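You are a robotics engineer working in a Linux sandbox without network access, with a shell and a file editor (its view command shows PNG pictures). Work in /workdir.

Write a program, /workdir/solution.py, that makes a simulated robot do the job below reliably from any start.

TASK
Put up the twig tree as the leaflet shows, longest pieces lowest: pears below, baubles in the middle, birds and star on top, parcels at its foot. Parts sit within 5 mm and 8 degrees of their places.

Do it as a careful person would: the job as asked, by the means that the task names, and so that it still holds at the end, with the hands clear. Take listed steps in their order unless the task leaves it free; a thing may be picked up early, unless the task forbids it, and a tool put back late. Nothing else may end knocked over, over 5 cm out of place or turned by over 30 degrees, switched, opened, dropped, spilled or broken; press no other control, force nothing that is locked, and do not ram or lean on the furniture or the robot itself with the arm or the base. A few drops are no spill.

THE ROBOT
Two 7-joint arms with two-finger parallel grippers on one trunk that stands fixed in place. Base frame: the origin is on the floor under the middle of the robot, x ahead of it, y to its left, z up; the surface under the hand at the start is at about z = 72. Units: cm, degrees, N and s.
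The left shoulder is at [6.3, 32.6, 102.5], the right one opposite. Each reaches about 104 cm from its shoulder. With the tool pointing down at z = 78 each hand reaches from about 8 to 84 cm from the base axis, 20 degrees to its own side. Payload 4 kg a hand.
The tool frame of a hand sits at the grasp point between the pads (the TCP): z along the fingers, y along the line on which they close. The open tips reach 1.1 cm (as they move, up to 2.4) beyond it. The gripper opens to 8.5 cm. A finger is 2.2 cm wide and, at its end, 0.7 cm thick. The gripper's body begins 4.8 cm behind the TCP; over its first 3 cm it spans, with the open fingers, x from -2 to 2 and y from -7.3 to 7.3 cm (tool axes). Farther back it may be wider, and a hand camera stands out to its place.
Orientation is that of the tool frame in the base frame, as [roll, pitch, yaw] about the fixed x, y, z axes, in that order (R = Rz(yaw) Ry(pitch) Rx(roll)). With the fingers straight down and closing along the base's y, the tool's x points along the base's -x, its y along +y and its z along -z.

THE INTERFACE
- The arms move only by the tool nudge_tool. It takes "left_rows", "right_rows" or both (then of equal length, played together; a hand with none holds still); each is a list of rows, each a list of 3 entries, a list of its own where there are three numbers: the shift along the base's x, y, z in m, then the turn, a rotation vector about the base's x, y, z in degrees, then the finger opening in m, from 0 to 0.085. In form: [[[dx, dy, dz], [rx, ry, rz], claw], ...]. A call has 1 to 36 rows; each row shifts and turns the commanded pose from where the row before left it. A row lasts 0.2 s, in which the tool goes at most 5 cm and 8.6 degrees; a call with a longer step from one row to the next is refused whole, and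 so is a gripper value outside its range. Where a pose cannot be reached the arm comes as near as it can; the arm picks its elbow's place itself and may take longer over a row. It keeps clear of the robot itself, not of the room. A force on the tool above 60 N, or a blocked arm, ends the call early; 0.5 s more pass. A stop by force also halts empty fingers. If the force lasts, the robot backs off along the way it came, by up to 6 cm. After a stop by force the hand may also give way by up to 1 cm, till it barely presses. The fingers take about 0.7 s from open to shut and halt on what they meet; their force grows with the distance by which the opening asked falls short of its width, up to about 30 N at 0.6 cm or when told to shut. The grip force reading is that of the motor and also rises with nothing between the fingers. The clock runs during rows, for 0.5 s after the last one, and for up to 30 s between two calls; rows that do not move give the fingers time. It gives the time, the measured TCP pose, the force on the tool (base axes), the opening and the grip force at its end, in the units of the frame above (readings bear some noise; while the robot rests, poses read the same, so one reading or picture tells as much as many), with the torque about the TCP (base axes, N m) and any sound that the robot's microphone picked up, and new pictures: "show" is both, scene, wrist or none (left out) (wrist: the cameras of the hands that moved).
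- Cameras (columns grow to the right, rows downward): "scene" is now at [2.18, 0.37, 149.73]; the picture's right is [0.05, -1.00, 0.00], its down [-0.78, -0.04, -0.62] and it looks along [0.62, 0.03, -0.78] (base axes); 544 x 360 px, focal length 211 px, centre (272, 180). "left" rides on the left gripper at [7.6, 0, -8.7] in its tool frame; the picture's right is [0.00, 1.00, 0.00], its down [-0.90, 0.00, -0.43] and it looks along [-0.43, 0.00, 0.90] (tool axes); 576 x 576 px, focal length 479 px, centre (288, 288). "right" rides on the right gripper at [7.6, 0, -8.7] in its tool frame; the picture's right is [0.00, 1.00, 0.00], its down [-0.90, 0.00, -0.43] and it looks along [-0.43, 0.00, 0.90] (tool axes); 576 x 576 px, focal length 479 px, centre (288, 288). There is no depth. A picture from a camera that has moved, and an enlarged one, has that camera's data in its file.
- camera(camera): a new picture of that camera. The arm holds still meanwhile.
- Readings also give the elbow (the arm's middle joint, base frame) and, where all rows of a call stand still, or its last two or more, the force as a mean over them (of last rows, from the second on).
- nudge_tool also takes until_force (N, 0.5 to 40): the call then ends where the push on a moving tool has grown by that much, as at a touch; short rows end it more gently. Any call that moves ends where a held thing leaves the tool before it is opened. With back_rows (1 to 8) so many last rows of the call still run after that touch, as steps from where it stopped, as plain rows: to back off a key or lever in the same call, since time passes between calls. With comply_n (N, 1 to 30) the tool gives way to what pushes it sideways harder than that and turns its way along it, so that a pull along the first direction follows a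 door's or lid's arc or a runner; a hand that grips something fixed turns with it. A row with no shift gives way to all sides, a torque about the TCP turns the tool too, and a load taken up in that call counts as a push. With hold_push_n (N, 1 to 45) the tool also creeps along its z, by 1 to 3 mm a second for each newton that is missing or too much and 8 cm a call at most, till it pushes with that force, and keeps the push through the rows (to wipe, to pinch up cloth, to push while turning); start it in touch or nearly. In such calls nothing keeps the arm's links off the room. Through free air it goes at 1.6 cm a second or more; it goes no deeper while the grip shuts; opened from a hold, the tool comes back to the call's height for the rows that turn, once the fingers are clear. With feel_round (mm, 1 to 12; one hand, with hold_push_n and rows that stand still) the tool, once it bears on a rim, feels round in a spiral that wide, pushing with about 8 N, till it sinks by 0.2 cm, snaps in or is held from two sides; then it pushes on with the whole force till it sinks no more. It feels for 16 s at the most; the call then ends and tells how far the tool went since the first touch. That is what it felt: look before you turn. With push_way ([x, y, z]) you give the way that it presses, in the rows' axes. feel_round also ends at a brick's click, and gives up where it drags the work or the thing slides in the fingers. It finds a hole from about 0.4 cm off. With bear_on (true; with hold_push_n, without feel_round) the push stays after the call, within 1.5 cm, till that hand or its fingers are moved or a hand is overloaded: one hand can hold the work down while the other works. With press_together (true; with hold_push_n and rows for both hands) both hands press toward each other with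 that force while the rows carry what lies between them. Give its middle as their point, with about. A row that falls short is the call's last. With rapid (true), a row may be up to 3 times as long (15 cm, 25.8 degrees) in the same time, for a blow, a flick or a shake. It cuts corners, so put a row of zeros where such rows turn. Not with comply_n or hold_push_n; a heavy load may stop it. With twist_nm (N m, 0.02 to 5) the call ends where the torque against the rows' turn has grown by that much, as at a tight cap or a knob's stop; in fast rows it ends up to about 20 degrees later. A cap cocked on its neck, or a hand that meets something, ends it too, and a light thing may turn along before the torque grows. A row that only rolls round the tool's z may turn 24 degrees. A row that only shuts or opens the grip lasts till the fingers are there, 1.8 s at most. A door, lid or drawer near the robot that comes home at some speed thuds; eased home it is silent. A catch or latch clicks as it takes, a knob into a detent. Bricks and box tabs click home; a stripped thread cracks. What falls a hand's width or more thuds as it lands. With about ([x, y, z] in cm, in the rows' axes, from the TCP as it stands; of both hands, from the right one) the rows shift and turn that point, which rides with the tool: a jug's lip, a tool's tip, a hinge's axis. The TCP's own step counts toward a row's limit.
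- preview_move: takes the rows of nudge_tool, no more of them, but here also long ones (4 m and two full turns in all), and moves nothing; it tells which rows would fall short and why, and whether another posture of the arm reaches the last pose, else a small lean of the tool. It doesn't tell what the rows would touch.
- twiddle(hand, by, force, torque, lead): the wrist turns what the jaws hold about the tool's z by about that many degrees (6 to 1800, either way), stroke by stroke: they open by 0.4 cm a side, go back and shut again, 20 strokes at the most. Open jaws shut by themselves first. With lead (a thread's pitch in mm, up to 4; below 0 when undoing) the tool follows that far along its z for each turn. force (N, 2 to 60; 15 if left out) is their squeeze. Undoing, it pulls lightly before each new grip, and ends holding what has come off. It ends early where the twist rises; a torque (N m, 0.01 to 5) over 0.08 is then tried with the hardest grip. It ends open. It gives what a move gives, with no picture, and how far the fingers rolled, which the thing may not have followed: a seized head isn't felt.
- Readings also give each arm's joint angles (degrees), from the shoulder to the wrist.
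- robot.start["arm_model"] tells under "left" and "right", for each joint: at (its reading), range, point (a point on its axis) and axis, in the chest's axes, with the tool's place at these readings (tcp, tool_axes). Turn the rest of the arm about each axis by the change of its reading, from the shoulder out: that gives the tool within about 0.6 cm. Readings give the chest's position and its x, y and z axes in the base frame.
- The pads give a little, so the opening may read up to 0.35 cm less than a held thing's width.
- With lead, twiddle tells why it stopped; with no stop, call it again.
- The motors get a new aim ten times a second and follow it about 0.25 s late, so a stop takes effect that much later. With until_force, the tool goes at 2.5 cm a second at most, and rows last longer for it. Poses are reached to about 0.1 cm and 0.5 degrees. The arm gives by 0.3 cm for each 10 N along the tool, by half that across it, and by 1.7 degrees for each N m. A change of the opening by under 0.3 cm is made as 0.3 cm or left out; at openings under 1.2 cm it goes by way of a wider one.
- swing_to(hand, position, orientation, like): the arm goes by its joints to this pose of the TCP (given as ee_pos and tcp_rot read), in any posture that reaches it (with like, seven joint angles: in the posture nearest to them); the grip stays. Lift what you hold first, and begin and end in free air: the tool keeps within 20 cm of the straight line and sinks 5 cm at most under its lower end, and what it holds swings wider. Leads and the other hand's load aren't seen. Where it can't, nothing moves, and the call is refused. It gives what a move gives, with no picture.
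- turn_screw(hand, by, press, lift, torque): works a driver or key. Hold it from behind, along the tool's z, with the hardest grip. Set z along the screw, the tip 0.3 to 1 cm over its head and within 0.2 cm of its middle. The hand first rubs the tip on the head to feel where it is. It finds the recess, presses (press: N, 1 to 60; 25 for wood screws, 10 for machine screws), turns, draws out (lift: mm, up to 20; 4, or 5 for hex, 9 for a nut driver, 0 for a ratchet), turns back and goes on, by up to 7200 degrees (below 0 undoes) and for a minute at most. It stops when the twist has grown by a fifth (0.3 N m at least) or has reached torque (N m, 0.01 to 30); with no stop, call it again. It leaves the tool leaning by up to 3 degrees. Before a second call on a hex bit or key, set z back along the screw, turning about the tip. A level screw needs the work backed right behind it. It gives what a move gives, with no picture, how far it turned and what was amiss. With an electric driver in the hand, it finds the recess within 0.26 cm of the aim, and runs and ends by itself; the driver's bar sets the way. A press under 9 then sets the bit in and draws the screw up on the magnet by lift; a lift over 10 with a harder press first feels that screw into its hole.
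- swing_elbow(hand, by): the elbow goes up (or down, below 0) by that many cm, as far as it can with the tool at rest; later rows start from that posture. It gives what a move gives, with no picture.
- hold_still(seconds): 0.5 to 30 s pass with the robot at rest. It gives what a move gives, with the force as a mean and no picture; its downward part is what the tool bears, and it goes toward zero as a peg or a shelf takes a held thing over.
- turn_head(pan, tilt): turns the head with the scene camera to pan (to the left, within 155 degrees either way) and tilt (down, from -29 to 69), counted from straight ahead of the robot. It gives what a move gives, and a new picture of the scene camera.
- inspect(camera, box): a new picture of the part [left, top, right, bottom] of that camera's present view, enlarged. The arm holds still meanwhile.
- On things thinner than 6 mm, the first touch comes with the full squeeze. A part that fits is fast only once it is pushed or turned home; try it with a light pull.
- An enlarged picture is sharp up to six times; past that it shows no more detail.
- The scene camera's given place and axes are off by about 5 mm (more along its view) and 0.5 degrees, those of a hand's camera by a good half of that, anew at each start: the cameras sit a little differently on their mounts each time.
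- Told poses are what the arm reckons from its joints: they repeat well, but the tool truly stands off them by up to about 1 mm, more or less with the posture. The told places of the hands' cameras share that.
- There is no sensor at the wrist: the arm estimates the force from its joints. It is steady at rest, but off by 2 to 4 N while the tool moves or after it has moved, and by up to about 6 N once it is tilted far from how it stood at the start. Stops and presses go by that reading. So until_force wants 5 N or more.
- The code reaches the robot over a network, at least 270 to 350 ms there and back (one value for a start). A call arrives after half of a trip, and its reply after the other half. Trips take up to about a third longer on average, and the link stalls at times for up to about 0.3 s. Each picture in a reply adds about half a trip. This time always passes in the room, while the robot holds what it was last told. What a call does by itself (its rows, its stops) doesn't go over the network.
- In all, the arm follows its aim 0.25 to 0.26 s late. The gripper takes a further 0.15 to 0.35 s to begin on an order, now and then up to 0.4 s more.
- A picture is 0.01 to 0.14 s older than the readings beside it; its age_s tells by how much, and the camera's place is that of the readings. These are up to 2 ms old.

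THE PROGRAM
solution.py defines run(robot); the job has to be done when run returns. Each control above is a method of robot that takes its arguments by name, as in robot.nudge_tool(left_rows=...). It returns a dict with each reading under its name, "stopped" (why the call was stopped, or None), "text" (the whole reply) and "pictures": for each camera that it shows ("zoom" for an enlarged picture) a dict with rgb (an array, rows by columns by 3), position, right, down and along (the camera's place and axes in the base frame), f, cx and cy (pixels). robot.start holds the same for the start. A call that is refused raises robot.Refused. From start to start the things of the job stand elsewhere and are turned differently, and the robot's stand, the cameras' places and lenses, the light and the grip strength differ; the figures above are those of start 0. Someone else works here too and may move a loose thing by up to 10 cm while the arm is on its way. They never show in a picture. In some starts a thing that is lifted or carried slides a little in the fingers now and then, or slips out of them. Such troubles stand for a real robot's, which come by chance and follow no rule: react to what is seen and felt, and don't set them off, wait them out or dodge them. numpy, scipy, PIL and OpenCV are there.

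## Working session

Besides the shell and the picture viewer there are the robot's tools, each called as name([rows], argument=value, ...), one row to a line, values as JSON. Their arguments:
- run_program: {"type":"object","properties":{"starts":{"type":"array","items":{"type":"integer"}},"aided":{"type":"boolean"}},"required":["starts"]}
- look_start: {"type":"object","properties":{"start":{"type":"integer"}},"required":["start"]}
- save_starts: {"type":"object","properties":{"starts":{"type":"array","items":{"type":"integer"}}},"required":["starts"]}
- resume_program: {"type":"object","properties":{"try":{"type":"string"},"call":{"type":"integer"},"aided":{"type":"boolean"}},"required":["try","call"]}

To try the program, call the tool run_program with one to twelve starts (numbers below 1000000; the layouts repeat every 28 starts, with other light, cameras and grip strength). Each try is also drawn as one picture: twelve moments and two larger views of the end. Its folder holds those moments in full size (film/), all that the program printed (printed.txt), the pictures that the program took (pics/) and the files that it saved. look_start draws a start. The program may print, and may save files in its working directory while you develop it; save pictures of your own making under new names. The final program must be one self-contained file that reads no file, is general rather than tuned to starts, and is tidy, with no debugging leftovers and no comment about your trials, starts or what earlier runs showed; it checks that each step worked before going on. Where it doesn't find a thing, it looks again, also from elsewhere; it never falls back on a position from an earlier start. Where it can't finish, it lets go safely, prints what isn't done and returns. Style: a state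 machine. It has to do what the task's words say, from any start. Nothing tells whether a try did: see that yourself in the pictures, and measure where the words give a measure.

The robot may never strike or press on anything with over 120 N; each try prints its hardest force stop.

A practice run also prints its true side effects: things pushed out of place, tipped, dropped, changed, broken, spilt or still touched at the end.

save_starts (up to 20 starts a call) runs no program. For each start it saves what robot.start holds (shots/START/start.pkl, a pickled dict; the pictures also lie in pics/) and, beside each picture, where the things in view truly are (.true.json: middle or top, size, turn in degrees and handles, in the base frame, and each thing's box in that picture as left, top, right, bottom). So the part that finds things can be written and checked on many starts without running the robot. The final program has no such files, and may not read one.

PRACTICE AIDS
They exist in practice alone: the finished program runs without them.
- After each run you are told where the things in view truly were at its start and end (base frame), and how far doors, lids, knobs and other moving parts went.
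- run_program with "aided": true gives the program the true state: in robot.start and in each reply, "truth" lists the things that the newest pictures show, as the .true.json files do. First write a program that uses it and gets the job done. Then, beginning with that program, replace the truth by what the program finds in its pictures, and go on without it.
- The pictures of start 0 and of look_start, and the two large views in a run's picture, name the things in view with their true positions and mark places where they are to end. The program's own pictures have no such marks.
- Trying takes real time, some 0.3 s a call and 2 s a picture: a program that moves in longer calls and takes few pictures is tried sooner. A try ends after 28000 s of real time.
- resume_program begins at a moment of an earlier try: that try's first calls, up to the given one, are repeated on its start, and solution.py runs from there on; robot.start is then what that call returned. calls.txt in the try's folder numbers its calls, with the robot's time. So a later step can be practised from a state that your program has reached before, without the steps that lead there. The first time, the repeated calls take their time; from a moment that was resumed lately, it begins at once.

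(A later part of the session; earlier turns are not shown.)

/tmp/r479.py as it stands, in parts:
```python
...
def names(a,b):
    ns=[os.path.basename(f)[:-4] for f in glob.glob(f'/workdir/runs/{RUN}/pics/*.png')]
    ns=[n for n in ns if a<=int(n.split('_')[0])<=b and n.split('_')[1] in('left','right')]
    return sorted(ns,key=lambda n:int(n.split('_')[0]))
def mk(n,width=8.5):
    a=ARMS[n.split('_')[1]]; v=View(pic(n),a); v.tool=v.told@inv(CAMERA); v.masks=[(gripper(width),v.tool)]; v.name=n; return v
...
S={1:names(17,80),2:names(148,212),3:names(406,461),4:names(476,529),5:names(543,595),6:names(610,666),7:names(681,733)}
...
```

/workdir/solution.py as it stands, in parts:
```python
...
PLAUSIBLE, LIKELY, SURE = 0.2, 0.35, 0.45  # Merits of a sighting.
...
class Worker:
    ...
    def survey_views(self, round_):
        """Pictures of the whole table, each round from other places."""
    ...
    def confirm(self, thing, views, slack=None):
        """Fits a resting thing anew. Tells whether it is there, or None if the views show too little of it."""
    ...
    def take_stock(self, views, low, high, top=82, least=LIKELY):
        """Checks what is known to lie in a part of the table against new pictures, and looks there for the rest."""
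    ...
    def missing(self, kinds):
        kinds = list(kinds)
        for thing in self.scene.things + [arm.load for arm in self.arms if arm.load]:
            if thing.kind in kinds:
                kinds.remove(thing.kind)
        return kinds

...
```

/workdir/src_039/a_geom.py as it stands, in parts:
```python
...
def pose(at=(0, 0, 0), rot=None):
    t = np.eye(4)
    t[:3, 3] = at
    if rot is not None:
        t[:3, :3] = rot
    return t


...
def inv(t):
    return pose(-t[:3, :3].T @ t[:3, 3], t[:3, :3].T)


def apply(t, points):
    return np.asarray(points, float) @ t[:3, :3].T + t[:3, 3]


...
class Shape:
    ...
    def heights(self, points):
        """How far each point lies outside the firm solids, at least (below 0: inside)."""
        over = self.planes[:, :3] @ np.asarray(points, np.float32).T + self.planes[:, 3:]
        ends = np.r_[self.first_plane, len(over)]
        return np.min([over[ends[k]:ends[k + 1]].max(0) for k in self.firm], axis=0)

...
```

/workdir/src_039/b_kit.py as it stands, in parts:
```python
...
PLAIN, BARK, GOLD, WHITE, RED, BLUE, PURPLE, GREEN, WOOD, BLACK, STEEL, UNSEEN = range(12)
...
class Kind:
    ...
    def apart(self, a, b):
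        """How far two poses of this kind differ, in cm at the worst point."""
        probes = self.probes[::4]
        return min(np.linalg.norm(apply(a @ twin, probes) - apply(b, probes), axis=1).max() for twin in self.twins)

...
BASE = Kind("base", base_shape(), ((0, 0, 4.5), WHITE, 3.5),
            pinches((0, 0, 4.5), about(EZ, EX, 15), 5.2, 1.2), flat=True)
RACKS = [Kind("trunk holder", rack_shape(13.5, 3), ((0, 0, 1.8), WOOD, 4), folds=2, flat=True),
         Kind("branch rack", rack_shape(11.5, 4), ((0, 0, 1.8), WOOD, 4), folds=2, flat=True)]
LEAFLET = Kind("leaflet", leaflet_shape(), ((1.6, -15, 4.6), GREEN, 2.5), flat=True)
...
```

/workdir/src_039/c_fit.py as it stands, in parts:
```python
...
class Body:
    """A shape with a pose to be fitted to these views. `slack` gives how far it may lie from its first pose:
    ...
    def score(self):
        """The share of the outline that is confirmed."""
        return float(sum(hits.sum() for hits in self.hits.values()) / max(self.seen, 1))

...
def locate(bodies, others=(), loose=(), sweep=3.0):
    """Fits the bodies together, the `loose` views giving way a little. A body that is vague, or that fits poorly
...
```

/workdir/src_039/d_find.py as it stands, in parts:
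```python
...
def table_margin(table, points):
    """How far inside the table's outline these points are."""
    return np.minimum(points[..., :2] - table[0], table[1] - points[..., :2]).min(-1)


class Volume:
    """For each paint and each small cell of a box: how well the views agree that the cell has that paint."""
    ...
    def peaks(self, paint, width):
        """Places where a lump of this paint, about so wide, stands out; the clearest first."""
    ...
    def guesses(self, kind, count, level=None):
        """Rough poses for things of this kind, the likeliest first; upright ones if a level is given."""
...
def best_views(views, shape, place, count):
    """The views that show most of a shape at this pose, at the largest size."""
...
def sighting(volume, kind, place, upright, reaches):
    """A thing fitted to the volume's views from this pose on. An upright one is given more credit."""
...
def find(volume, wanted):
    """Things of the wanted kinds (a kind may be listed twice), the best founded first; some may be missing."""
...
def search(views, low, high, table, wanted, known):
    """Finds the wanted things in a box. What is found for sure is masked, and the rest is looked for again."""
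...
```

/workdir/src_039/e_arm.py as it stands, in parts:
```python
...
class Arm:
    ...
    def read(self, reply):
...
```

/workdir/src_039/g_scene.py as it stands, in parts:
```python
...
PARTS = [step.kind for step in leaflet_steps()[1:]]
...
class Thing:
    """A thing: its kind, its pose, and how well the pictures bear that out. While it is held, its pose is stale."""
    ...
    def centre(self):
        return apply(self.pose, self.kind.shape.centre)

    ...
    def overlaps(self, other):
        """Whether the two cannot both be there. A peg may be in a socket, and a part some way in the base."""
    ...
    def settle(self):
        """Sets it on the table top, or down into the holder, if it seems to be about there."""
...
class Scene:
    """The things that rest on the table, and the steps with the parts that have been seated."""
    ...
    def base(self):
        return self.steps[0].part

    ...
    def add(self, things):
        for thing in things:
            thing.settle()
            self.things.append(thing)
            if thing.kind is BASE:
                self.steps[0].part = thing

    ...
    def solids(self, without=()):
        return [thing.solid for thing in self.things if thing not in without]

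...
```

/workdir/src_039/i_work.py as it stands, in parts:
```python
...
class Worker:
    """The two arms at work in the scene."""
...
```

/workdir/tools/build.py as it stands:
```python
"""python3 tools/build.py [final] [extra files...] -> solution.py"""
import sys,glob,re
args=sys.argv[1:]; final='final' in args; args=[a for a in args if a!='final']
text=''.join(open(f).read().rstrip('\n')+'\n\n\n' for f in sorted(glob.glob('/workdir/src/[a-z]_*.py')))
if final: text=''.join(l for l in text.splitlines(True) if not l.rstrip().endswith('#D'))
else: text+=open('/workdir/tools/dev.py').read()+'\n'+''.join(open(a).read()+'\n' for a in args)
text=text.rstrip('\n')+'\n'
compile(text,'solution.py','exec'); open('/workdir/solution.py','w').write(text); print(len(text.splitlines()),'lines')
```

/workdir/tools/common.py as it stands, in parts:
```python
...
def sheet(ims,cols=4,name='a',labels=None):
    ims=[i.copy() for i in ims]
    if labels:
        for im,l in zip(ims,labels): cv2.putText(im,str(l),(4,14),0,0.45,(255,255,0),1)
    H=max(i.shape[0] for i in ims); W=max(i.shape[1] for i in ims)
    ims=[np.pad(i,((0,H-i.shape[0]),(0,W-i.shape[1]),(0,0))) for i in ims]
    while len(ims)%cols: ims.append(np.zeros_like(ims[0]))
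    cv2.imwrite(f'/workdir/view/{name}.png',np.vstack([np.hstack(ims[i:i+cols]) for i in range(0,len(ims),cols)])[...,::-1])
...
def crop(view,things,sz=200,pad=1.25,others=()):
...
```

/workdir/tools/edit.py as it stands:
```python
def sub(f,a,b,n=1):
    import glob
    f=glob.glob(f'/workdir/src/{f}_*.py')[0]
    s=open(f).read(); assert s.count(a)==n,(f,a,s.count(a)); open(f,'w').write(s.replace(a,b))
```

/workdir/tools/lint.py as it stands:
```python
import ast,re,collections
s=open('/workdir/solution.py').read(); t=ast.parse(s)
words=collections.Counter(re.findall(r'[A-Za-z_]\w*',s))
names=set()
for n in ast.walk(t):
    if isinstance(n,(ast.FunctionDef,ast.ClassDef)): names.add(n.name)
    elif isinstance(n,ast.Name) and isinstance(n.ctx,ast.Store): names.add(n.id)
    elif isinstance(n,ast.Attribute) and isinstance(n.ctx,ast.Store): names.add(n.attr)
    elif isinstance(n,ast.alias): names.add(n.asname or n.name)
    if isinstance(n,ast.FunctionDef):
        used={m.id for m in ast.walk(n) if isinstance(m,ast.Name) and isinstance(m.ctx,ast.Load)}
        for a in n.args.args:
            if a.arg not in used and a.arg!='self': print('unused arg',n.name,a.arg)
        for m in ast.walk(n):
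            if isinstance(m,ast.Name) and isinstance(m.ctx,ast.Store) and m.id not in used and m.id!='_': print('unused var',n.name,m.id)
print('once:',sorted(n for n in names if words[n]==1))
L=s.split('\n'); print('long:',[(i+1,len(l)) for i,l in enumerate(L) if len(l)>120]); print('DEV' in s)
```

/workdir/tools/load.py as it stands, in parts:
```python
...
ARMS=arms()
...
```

View /tmp/a.png

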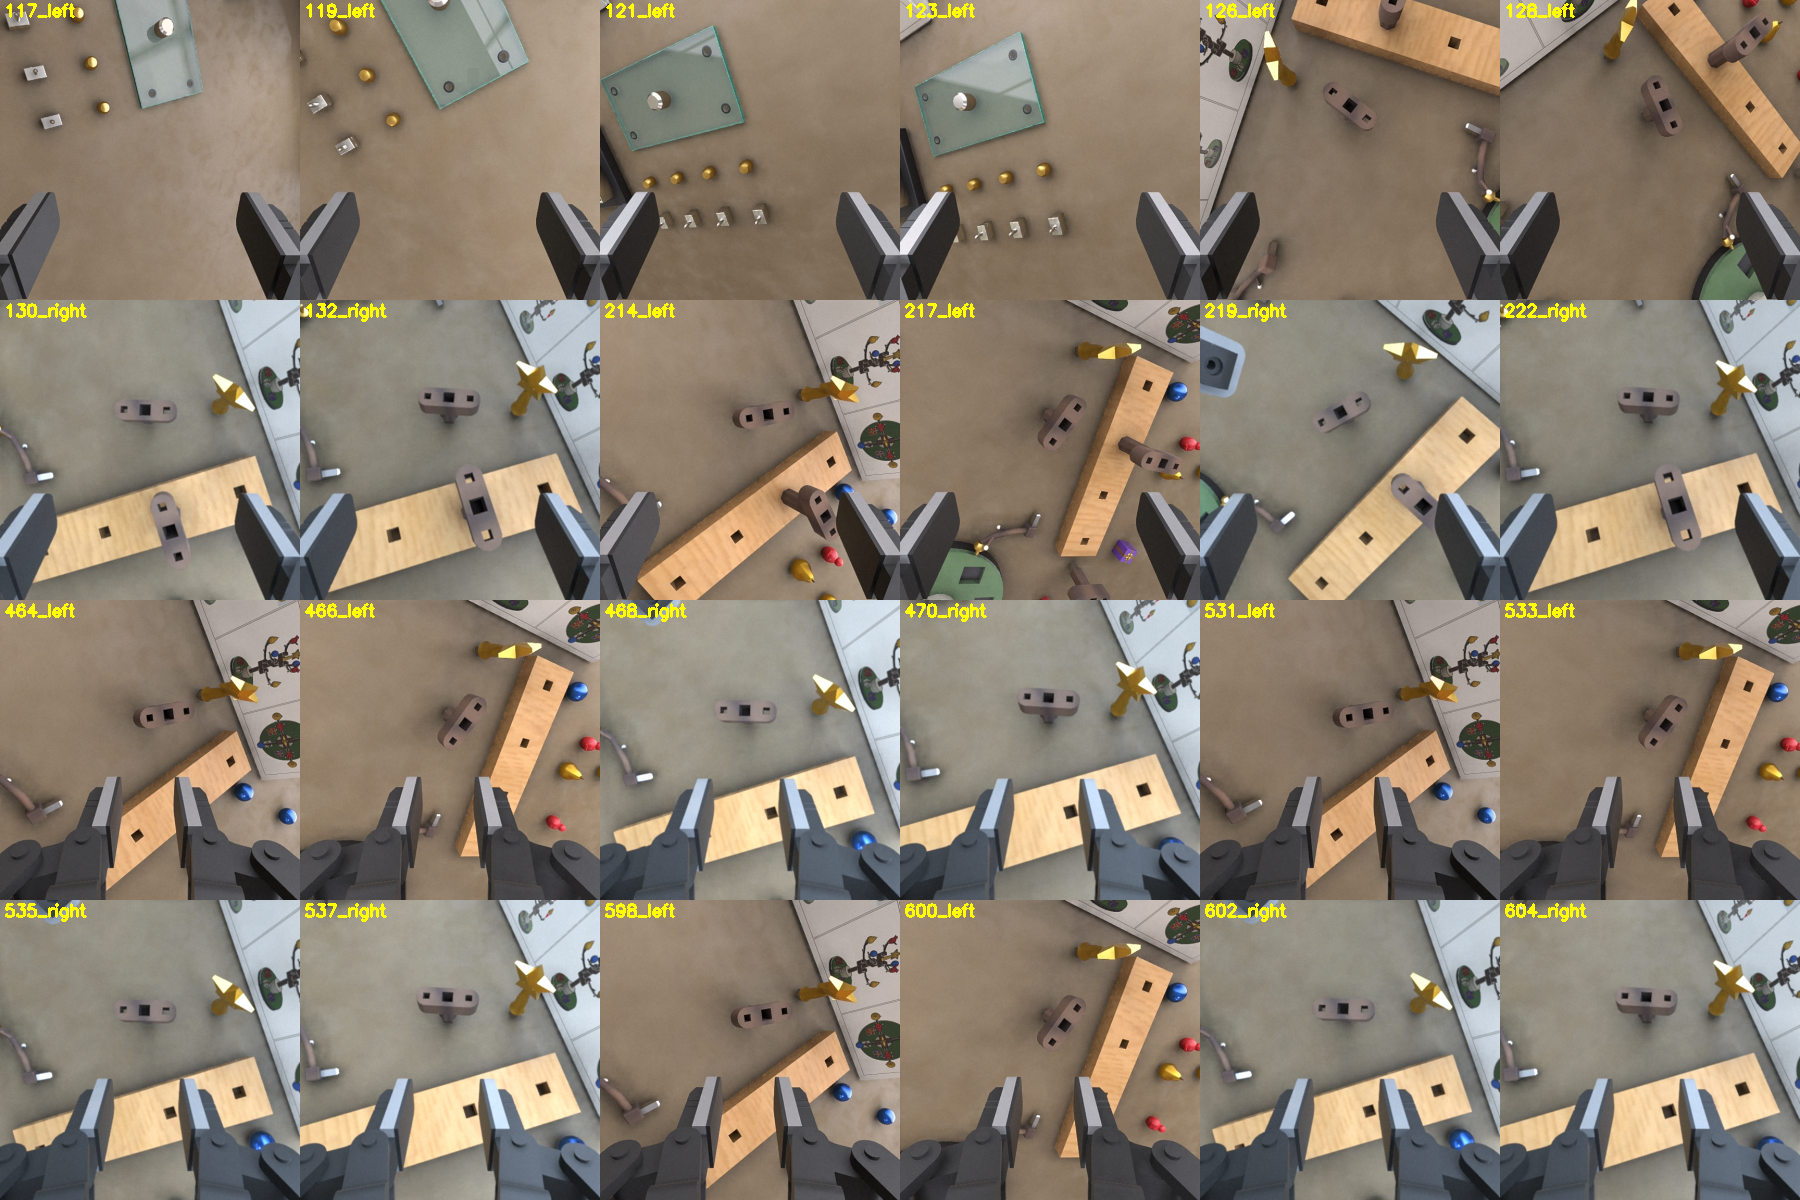

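```bash
cd /workdir; cat > /tmp/r479b.py <<'EOF'
__name__='x'
exec(open('/tmp/r479.py').read())
D=pickle.load(open('/tmp/r479.pkl','rb'))
for k,(m,o) in D['mounts'].items(): ARMS[k].mount,ARMS[k].offset=m,o
KIND={k.name:k for k in PARTS+RACKS+[BASE,LEAFLET]}
def things(l): return [Thing(KIND[n],p,m,u) for n,p,m,u in l]
table=D['table']; known=things(D['known']); found=things(D['found'])
sc=Scene(); sc.table=table; sc.add(known)
target=[f for f in found if f.kind.name=='medium branch' and f.centre[1]<0][0]
def built():
    v=[mk(n) for n in S[3]]
    for st in sc.steps[1:]:
        if st.kind.name in('red parcel','white parcel','purple parcel','long trunk piece','long branch','medium trunk piece'):
            st.part=Thing(st.kind,st.place,0.6,True); sc.things.append(st.part)
    mb=[st for st in sc.steps if st.kind.name=='medium branch']
    sc_=[]
    for st in mb:
        b=Body(st.kind.shape,st.place,best_views(v,st.kind.shape,st.place,4),(0.4,0.4,0.2,2,2,5)); locate([b]); sc_.append(b.score)
    st=mb[int(np.argmax(sc_))]; st.part=Thing(st.kind,st.place,0.6,True); sc.things.append(st.part)
    sc.things+=[f for f in found if f.kind.name in('bauble','bird','pear','short branch','star','short trunk piece')]
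    return sc_
EOF
cat > /tmp/t1.py <<'EOF'
exec(open('/tmp/r479b.py').read())
print(built()); kind=target.kind
print('anchor',apply(target.pose,kind.anchor[0]), 'base height',BASE.shape.heights(apply(inv(sc.base.pose),apply(target.pose,kind.anchor[0])[None])))
for k in (2,3,4,5,6,7):
    v=[mk(n) for n in S[k]]
    vol=Volume(v,(*table[0],72.15),(*table[1],82),table,sc.things)
    pk=vol.peaks(GOLD,0.9); d=np.linalg.norm(pk-apply(target.pose,kind.anchor[0]),axis=1)
    s=sighting(vol,kind,target.pose,False,(0.8,0.5,0.3,0.15))
    g=vol.guesses(kind,6,None)
    print(k,'peaks',len(pk),'nearest',d.argmin(),d.min().round(2),'colour',vol.score(kind,target.pose[:3,:3],target.pose[:3,3]).round(2),'merit',round(s.merit,2),'overl',[t.kind.name for t in sc.things if s.overlaps(t)],'guess',[(round(kind.apart(x,target.pose),1),round(float(vol.score(kind,x[:3,:3],x[:3,3])),2)) for x in g])
    print('   find',[(f.centre,round(f.merit,2)) for f in find(vol,[kind])])
EOF
python3 /tmp/t1.py
```

```text
006_left 0.959318995475769 [-0.029  0.294  4.817] [ 0.111 -0.034  0.393]
010_right 0.9178057909011841 [-0.06   0.117  5.094] [ 0.192 -0.115  0.255]
[0.4460069537162781, 0.18842262029647827]
anchor [ 55.963 -11.065  73.756] base height [0.85]
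2 peaks 67 nearest 4 0.27 colour 0.74 merit 0.48 overl [] guess [(np.float64(30.2), 0.79), (np.float64(0.3), 0.74), (np.float64(24.5), 0.7), (np.float64(24.1), 0.7), (np.float64(42.0), 0.7), (np.float64(24.7), 0.69)]
   find [(array([ 57.465, -14.306,  73.423]), np.float64(0.48))]
3 peaks 62 nearest 0 0.53 colour 0.79 merit 0.48 overl [] guess [(np.float64(0.3), 0.82), (np.float64(1.7), 0.66), (np.float64(3.2), 0.54), (np.float64(37.9), 0.45), (np.float64(31.1), 0.45), (np.float64(37.7), 0.44)]
   find [(array([ 57.463, -14.239,  73.345]), np.float64(0.48))]
4 peaks 74 nearest 1 0.27 colour 0.73 merit 0.37 overl [] guess [(np.float64(0.6), 0.71), (np.float64(34.5), 0.55), (np.float64(22.0), 0.53), (np.float64(33.1), 0.52), (np.float64(34.9), 0.51), (np.float64(33.4), 0.51)]
   find [(array([ 57.621, -14.295,  73.195]), np.float64(0.37))]
5 peaks 39 nearest 2 0.27 colour 0.63 merit 0.4 overl [] guess [(np.float64(0.5), 0.68), (np.float64(33.5), 0.48), (np.float64(32.2), 0.41), (np.float64(27.9), 0.38), (np.float64(31.1), 0.38), (np.float64(32.2), 0.37)]
   find [(array([ 57.439, -14.303,  73.475]), np.float64(0.41))]
6 peaks 70 nearest 0 0.53 colour 0.78 merit 0.48 overl [] guess [(np.float64(0.3), 0.86), (np.float64(1.6), 0.75), (np.float64(1.9), 0.7), (np.float64(27.6), 0.42), (np.float64(30.0), 0.42), (np.float64(28.7), 0.41)]
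   find [(array([ 57.445, -14.252,  73.407]), np.float64(0.49))]
7 peaks 70 nearest 0 0.27 colour 0.75 merit 0.46 overl [] guess [(np.float64(0.9), 0.73), (np.float64(1.4), 0.67), (np.float64(33.4), 0.54), (np.float64(34.5), 0.52), (np.float64(31.6), 0.51), (np.float64(2.6), 0.51)]
   find [(array([ 57.511, -14.296,  73.362]), np.float64(0.45))]
```

```bash
cd /workdir; cat > /tmp/t2.py <<'EOF'
exec(open('/tmp/r479b.py').read())
built(); kind=target.kind
W=Worker.__new__(Worker); W.scene=sc; W.arms=list(ARMS.values())
st=[t for t in sc.things if t.kind.name=='short trunk piece'][0]
for k,(a,b,w) in {1:(126,132,8.5),2:(214,222,8.5),3:(464,470,4.0),4:(531,537,4.0),5:(598,604,4.0),6:(669,675,4.0)}.items():
    v=[mk(n) for n in S[k]]
    f=search(v,(*table[0],72.15),(*table[1],82),table,[kind],sc.things); t=min(f,key=lambda t:np.linalg.norm(t.centre-target.centre)); t.settle()
    look=[mk(n,w) for n in names(a,b)]
    body=Body(*t.solid,best_views(look,*t.solid,4),(0.4,0.4,0.08,4,4,8)); locate([body],sc.solids([t]))
    c=st.centre
    again=search(look,(c[0]-16,c[1]-16,72.15),(c[0]+16,c[1]+16,82),table,[kind],sc.things)
    wide=search(look,(c[0]-22,c[1]-22,72.15),(c[0]+22,c[1]+22,82),table,[kind],sc.things)
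    own=Body(*t.solid,best_views(v,*t.solid,4),(0.4,0.4,0.08,4,4,8)); locate([own],sc.solids([t]))
    print(k,t.centre,round(t.merit,2),'own views',round(own.score,2),own.seen,'| margin',table_margin((c[:2]-16,c[:2]+16),t.centre).round(1),'confirm',round(body.score,2),body.seen,len(body.views),'again',[(x.centre,round(x.merit,2)) for x in again],'wide',[(x.centre,round(x.merit,2)) for x in wide])
    if k==3: sheet([crop(x,[t.solid],300) for x in best_views(v,*t.solid,4)]+[crop(x,[(kind.shape,body.pose)],300) for x in body.views],4,'a')
EOF
python3 /tmp/t2.py
```

```text
006_left 0.959318995475769 [-0.029  0.294  4.817] [ 0.111 -0.034  0.393]
010_right 0.9178057909011841 [-0.06   0.117  5.094] [ 0.192 -0.115  0.255]
1 [77.029  5.066 73.008] 0.6 own views 0.67 546 | margin -4.1 confirm 0.62 100 1 again [(array([ 57.644, -14.43 ,  73.425]), np.float64(0.41))] wide [(array([ 57.491, -14.413,  73.204]), np.float64(0.42))]
2 [ 57.465 -14.306  73.338] 0.48 own views 0.55 488 | margin 0.8 confirm 0.42 313 3 again [(array([ 57.594, -14.441,  73.192]), np.float64(0.36))] wide [(array([ 57.47 , -14.415,  73.104]), np.float64(0.33))]
3 [ 57.463 -14.239  73.341] 0.48 own views 0.54 554 | margin 0.8 confirm 0.44 297 4 again [] wide []
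4 [ 57.621 -14.295  73.323] 0.37 own views 0.5 535 | margin 1.0 confirm 0.45 297 4 again [] wide []
5 [ 57.439 -14.303  73.365] 0.41 own views 0.53 490 | margin 0.8 confirm 0.46 288 4 again [] wide []
6 [ 57.445 -14.252  73.272] 0.49 own views 0.59 556 | margin 0.8 confirm 0.46 301 4 again [] wide []
```

View /workdir/view/a.png

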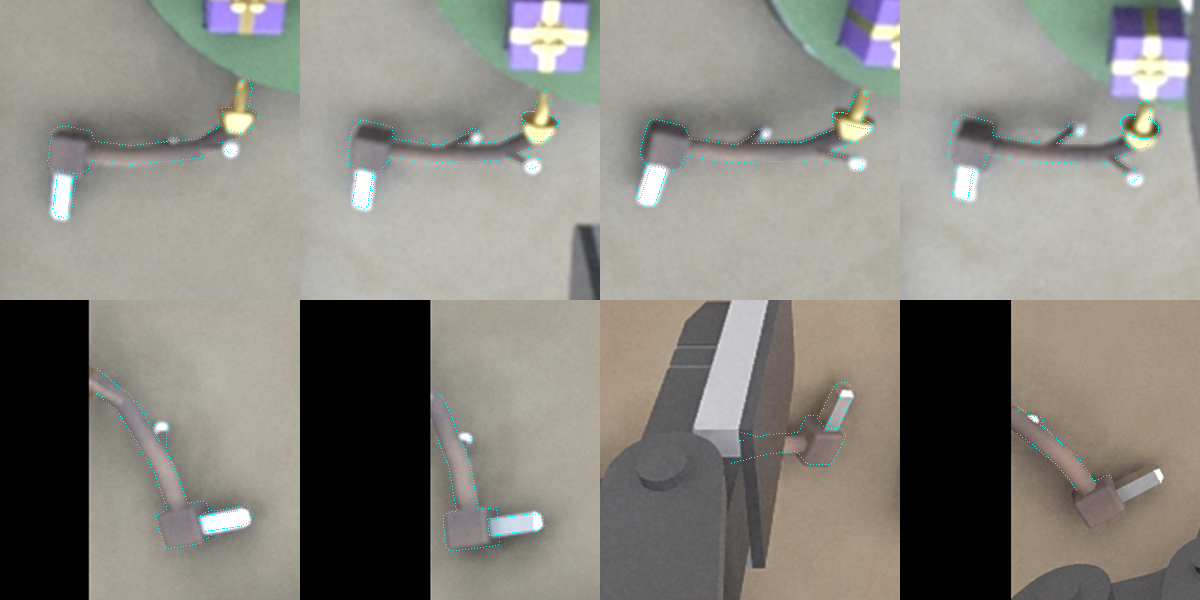

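```bash
cd /workdir; cat > tools/episodes.py <<'EOF'
"""Lists, for runs without a log, the stretches of plain pictures (surveys and close looks) in their order."""
import sys,glob,os,re
for d in sorted(glob.glob(f'/workdir/runs/{sys.argv[1]}_start*')):
    ns=sorted((os.path.basename(f)[:-4] for f in glob.glob(d+'/pics/*.png')),key=lambda n:int(n.split('_')[0]))
    runs,cur=[],[]
    for n in ns[3:]+['0_zoom']:
        if n.endswith('zoom'):
            if len(cur)>=4: runs.append(cur)
            cur=[]
        else: cur.append(n)
    zooms=sum(n.endswith('zoom') for n in ns)
    print(os.path.basename(d),'zooms',zooms,' '.join(f"[{r[0].split('_')[0]}-{r[-1].split('_')[0]}:{len(r)}]" for r in runs))
EOF
python3 tools/episodes.py 040; python3 tools/episodes.py 039; for d in runs/039_start*; do echo $d $(grep -c "LOOK_AGAIN" $d/out.txt) $(grep -i "RECOVER" $d/out.txt | sed 's/.*RECOVER//' | tr '\n' ';' | cut -c1-200); done; grep -n "take_stock" src/*.py; cat tools/edit.py
```

```text
040_start426 zooms 89 [005-122:38] [595-602:4]
040_start431 zooms 88 [005-113:36] [132-139:4] [428-436:4] [623-630:4]
040_start437 zooms 87 [005-131:38] [255-262:4] [325-331:4] [626-634:4]
040_start444 zooms 88 [005-130:40] [578-585:4]
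040_start449 zooms 90 [005-121:36] [323-330:4] [626-633:4]
040_start455 zooms 89 [005-114:36] [641-649:4]
040_start462 zooms 87 [005-110:36] [582-589:4]
040_start468 zooms 84 [005-113:36] [594-600:4]
040_start470 zooms 85 [005-118:36] [136-142:4] [627-635:4]
040_start479 zooms 97 [006-132:44] [148-222:32] [406-733:136] [1019-1028:4]
040_start485 zooms 93 [005-115:36] [515-522:4] [580-586:4] [611-620:4]
040_start497 zooms 84 [005-116:36] [592-599:4]
039_start384 zooms 87 [006-112:36] [272-279:4] [640-647:4]
039_start385 zooms 90 [005-119:36] [609-617:4]
039_start386 zooms 100 [005-131:39] [174-181:4] [329-352:8] [709-718:4]
039_start387 zooms 89 [005-114:36] [274-281:4] [627-634:4]
039_start388 zooms 81 [005-117:36] [363-369:4] [601-609:4]
039_start389 zooms 85 [005-124:38] [609-617:4]
039_start390 zooms 82 [005-116:36] [569-576:4]
039_start391 zooms 90 [005-135:44] [387-394:4] [638-646:4]
039_start392 zooms 88 [005-115:36] [145-163:6] [644-653:4]
039_start393 zooms 91 [005-120:36] [323-330:4] [495-502:4] [632-639:4]
039_start394 zooms 82 [005-118:36] [387-395:4] [598-604:4]
039_start395 zooms 90 [006-117:36] [598-606:4]
runs/039_start384 1 ;
runs/039_start385 0
runs/039_start386 2 white parcel; white parcel; medium trunk piece; pear;
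runs/039_start387 1 ; ;
runs/039_start388 1 short branch;
runs/039_start389 0 short branch;
runs/039_start390 0
runs/039_start391 3 short branch;
runs/039_start392 1 ;
runs/039_start393 2 ; pear;
runs/039_start394 1 short branch;
runs/039_start395 0
src/i_work.py:174:    def take_stock(self, views, low, high, top=82, least=LIKELY):
src/i_work.py:459:        self.take_stock(views, middle[:2] - 16, middle[:2] + 16, top + 2)
src/j_job.py:64:        self.worker.take_stock(views, *self.scene.table, least=PLAUSIBLE)
src/j_job.py:226:        self.worker.take_stock(self.worker.views_around(centre), centre[:2] - 16, centre[:2] + 16)
def sub(f,a,b,n=1):
    import glob
    f=glob.glob(f'/workdir/src/{f}_*.py')[0]
    s=open(f).read(); assert s.count(a)==n,(f,a,s.count(a)); open(f,'w').write(s.replace(a,b))
```

```bash
cd /workdir; cat > /tmp/ep.py <<'EOF'
import sys, cv2, numpy as np, glob, os
rows=[]
for spec in sys.argv[2:]:
    run,a,b=spec.split(':'); a,b=int(a),int(b)
    ns=sorted((os.path.basename(f)[:-4] for f in glob.glob(f'/workdir/runs/{run}/pics/*.png')),key=lambda n:int(n.split('_')[0]))
    num=[int(n.split('_')[0]) for n in ns]
    i=next(k for k,x in enumerate(num) if x>=a); j=max(k for k,x in enumerate(num) if x<=b)
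    pick=[ns[i-3],ns[i-2],ns[i-1],ns[i],ns[j],ns[j+1]]
    ims=[]
    for n in pick:
        im=cv2.resize(cv2.imread(f'/workdir/runs/{run}/pics/{n}.png'),(260,260),interpolation=cv2.INTER_AREA)
        cv2.putText(im,run[-3:]+' '+n,(4,16),0,0.5,(0,255,255),2); ims.append(im)
    rows.append(np.hstack(ims))
cv2.imwrite(sys.argv[1],np.vstack(rows))
EOF
python3 /tmp/ep.py /tmp/a.png 040_start431:428:436 040_start437:255:262 040_start437:325:331 040_start449:323:330 040_start485:515:522 040_start485:580:586
```

```text
(no output)
```

View /tmp/a.png

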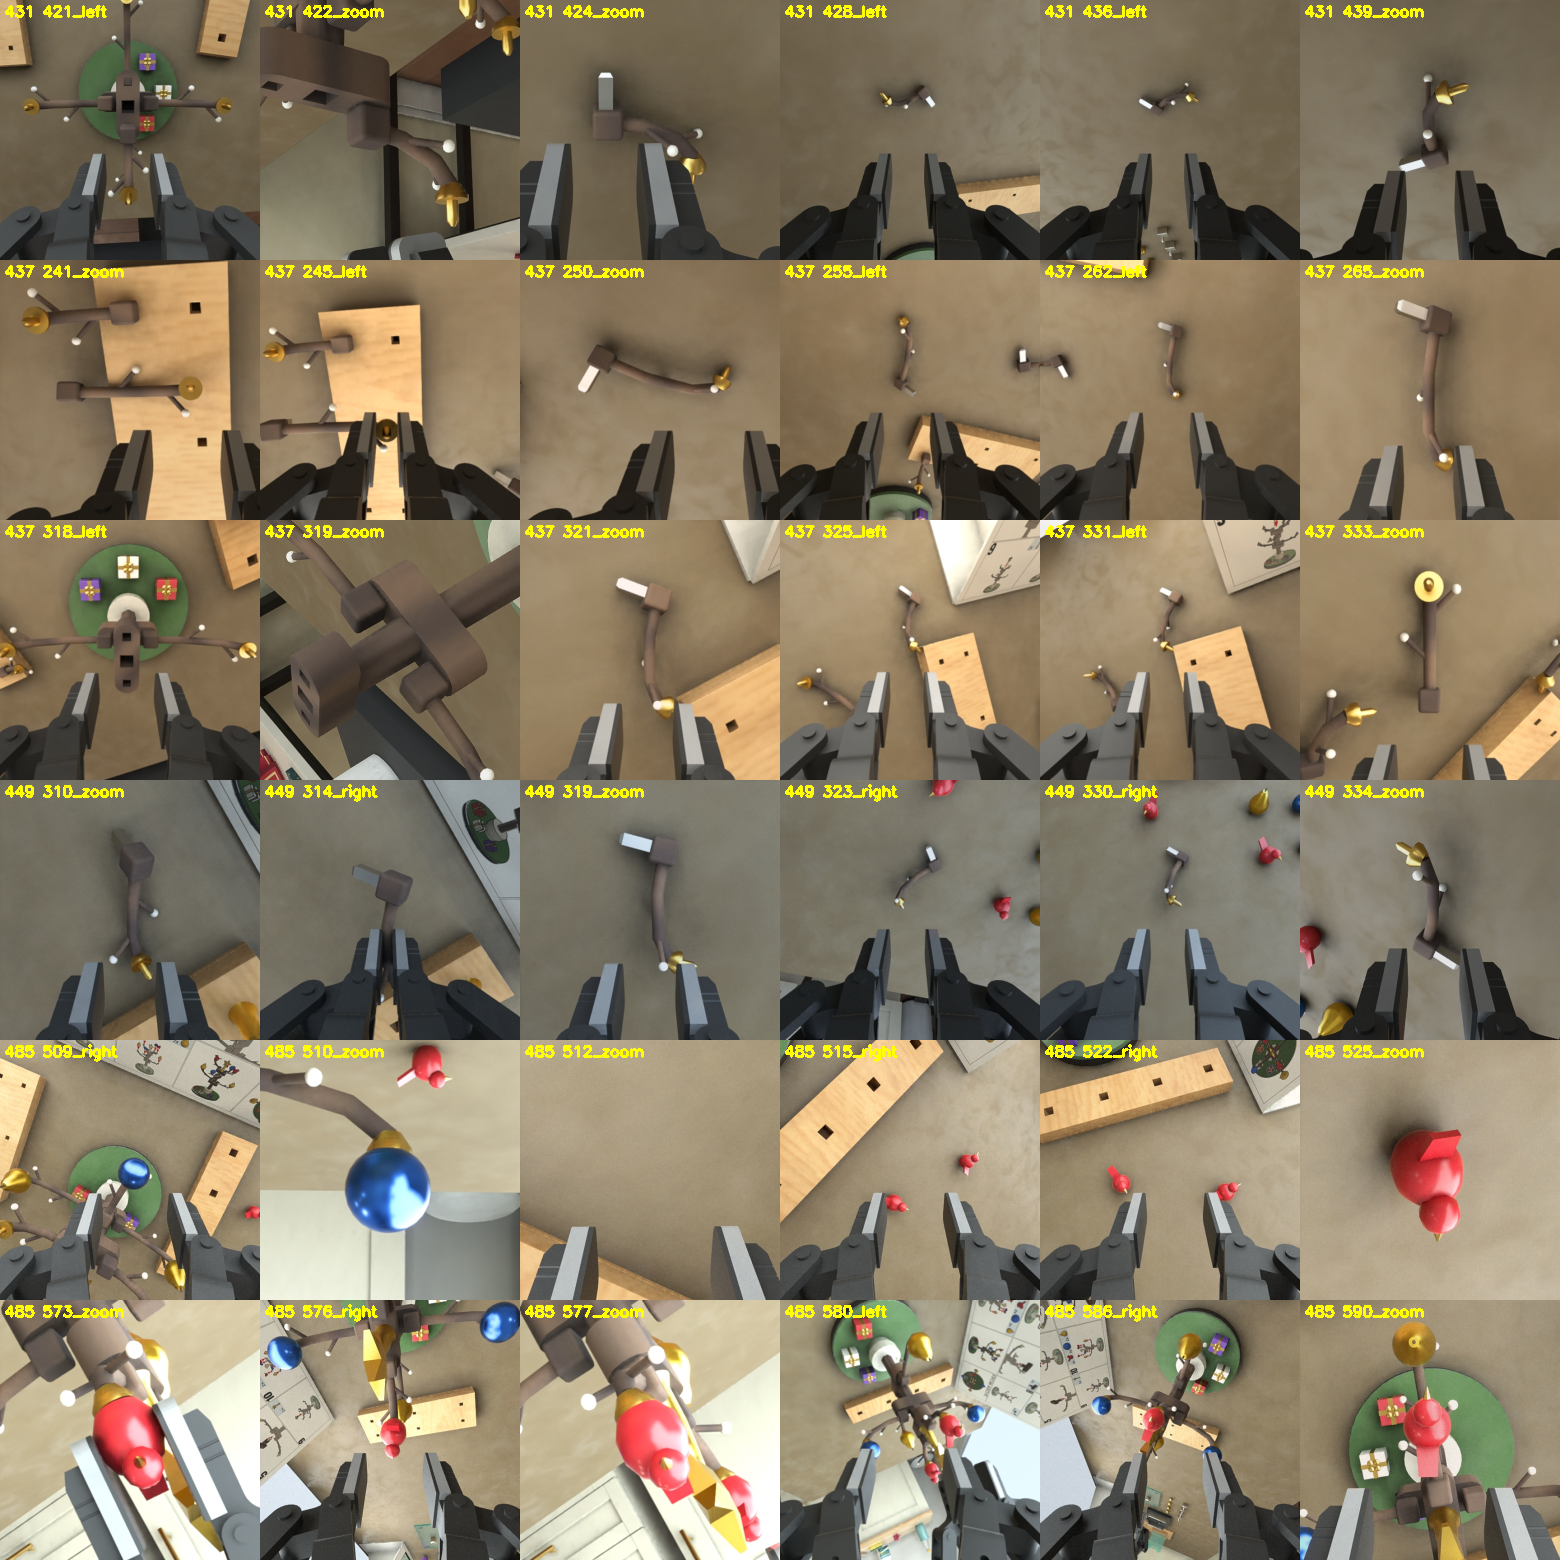

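```bash
cd /workdir; cp -r src src_040; cp solution.py solution_040.py.bak; python3 - <<'EOF'
exec(open('/workdir/tools/edit.py').read())
print(open('/workdir/src/i_work.py').read().split('def take_stock')[1].split('def find_again')[0])
print(open('/workdir/src/j_job.py').read().split('def survey')[1].split('def choose')[0])
EOF
```

```text
(self, views, low, high, top=82, least=LIKELY):
        """Checks what is known to lie in a part of the table against new pictures, and looks there for the rest."""
        scene = self.scene
        low, high = np.maximum(low, scene.table[0]), np.minimum(high, scene.table[1])
        for thing in [scene.base] * bool(scene.base) + [t for t in scene.things if t.kind in RACKS] + scene.loose:
            if table_margin((low, high), thing.centre) > 0 and self.confirm(thing, views) is False:
                self.find_again(thing, views, low - 10 * thing.kind.flat, high + 10 * thing.kind.flat)
        for wanted, bottom, top in (([BASE] + RACKS, 73, 77.5), ([LEAFLET], 73, 80), (PARTS, 72.15, top)):
            wanted = self.missing(wanted)
            if wanted:
                found = search(views, (*low, bottom), (*high, top), scene.table, wanted, scene.things)
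                DEV.log("found", [(t.kind.name, round(t.merit, 2), t.pose[:3, 3]) for t in found], "of", len(wanted))  #D
                scene.add([thing for thing in found if thing.merit > least])

    
(self):
        """Looks over the whole table."""
        if self.surveys >= MOST_SURVEYS:
            return State.FINISH
        self.surveys += 1
        views = self.worker.survey_views(self.surveys - 1)
        if not self.scene.base:
            self.worker.calibrate(views)
        self.worker.take_stock(views, *self.scene.table, least=PLAUSIBLE)
        self.unsure = [part for part in self.scene.loose if part.merit < SURE]
        if not self.troubles:
            self.turn_known.update(part for part in self.scene.loose if part.upright and part.merit > SURE)
        return State.CHOOSE

    
```

```bash
cd /workdir; python3 - <<'EOF'
exec(open('/workdir/tools/edit.py').read())
sub('i','''        """Checks what is known to lie in a part of the table against new pictures, and looks there for the rest."""
        scene = self.scene
''','''        """Checks what is known to lie in an area of the table against new pictures, and looks there for the rest.
        A part that juts out of the area is left unchecked, for it could not be found there again."""
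        scene, area = self.scene, (low, high)
''')
sub('i','''            if table_margin((low, high), thing.centre) > 0 and self.confirm(thing, views) is False:
''','''            within = table_margin(area, thing.centre) > (0 if thing.kind.flat else thing.kind.shape.radius)
            if within and self.confirm(thing, views) is False:
''')
sub('j','''        views = self.worker.survey_views(self.surveys - 1)
''','''        views, known = self.worker.survey_views(self.surveys - 1), self.scene.loose
''')
sub('j','''if part.merit < SURE]''','''if part.merit < SURE and part not in known]''')
EOF
cat > /tmp/t3.py <<'EOF'
exec(open('/tmp/r479b.py').read())
built(); kind=target.kind
W=Worker.__new__(Worker); W.scene=sc; W.arms=list(ARMS.values())
st=[t for t in sc.things if t.kind.name=='short trunk piece'][0]
print({k.name:round(k.shape.radius,1) for k in PARTS})
for k,(a,b,w) in {3:(464,470,3.0),4:(531,537,3.0)}.items():
    W.take_stock([mk(n,3.0) for n in S[k]],*table,least=PLAUSIBLE)
    print(k,'after survey missing',[x.name for x in W.missing(PARTS)])
    W.take_stock([mk(n,w) for n in names(a,b)],st.centre[:2]-16,st.centre[:2]+16)
    print(k,'after close look missing',[x.name for x in W.missing(PARTS)])
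EOF
python3 /tmp/t3.py; python3 tools/build.py final; python3 tools/lint.py; diff solution_040.py.bak solution.py
```

```text
006_left 0.959318995475769 [-0.029  0.294  4.817] [ 0.111 -0.034  0.393]
010_right 0.9178057909011841 [-0.06   0.117  5.094] [ 0.192 -0.115  0.255]
{'red parcel': np.float64(2.1), 'white parcel': np.float64(2.1), 'purple parcel': np.float64(2.1), 'long trunk piece': np.float64(5.0), 'long branch': np.float64(5.2), 'medium trunk piece': np.float64(4.4), 'medium branch': np.float64(4.5), 'short trunk piece': np.float64(3.9), 'short branch': np.float64(3.8), 'star': np.float64(4.5), 'pear': np.float64(2.1), 'bauble': np.float64(1.4), 'bird': np.float64(2.2)}
3 after survey missing []
3 after close look missing []
4 after survey missing []
4 after close look missing []
2806 lines
once: ['carry', 'choose', 'finish', 'look_again', 'make_room', 'move_base', 'pick_up', 'prepare', 'rearrange', 'recover', 'verify']
long: []
False
2264,2265c2264,2266
<         """Checks what is known to lie in a part of the table against new pictures, and looks there for the rest."""
<         scene = self.scene
---
>         """Checks what is known to lie in an area of the table against new pictures, and looks there for the rest.
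>         A part that juts out of the area is left unchecked, for it could not be found there again."""
>         scene, area = self.scene, (low, high)
2268c2269,2270
<             if table_margin((low, high), thing.centre) > 0 and self.confirm(thing, views) is False:
---
>             within = table_margin(area, thing.centre) > (0 if thing.kind.flat else thing.kind.shape.radius)
>             if within and self.confirm(thing, views) is False:
2613c2615
<         views = self.worker.survey_views(self.surveys - 1)
---
>         views, known = self.worker.survey_views(self.surveys - 1), self.scene.loose
2617c2619
<         self.unsure = [part for part in self.scene.loose if part.merit < SURE]
---
>         self.unsure = [part for part in self.scene.loose if part.merit < SURE and part not in known]
```

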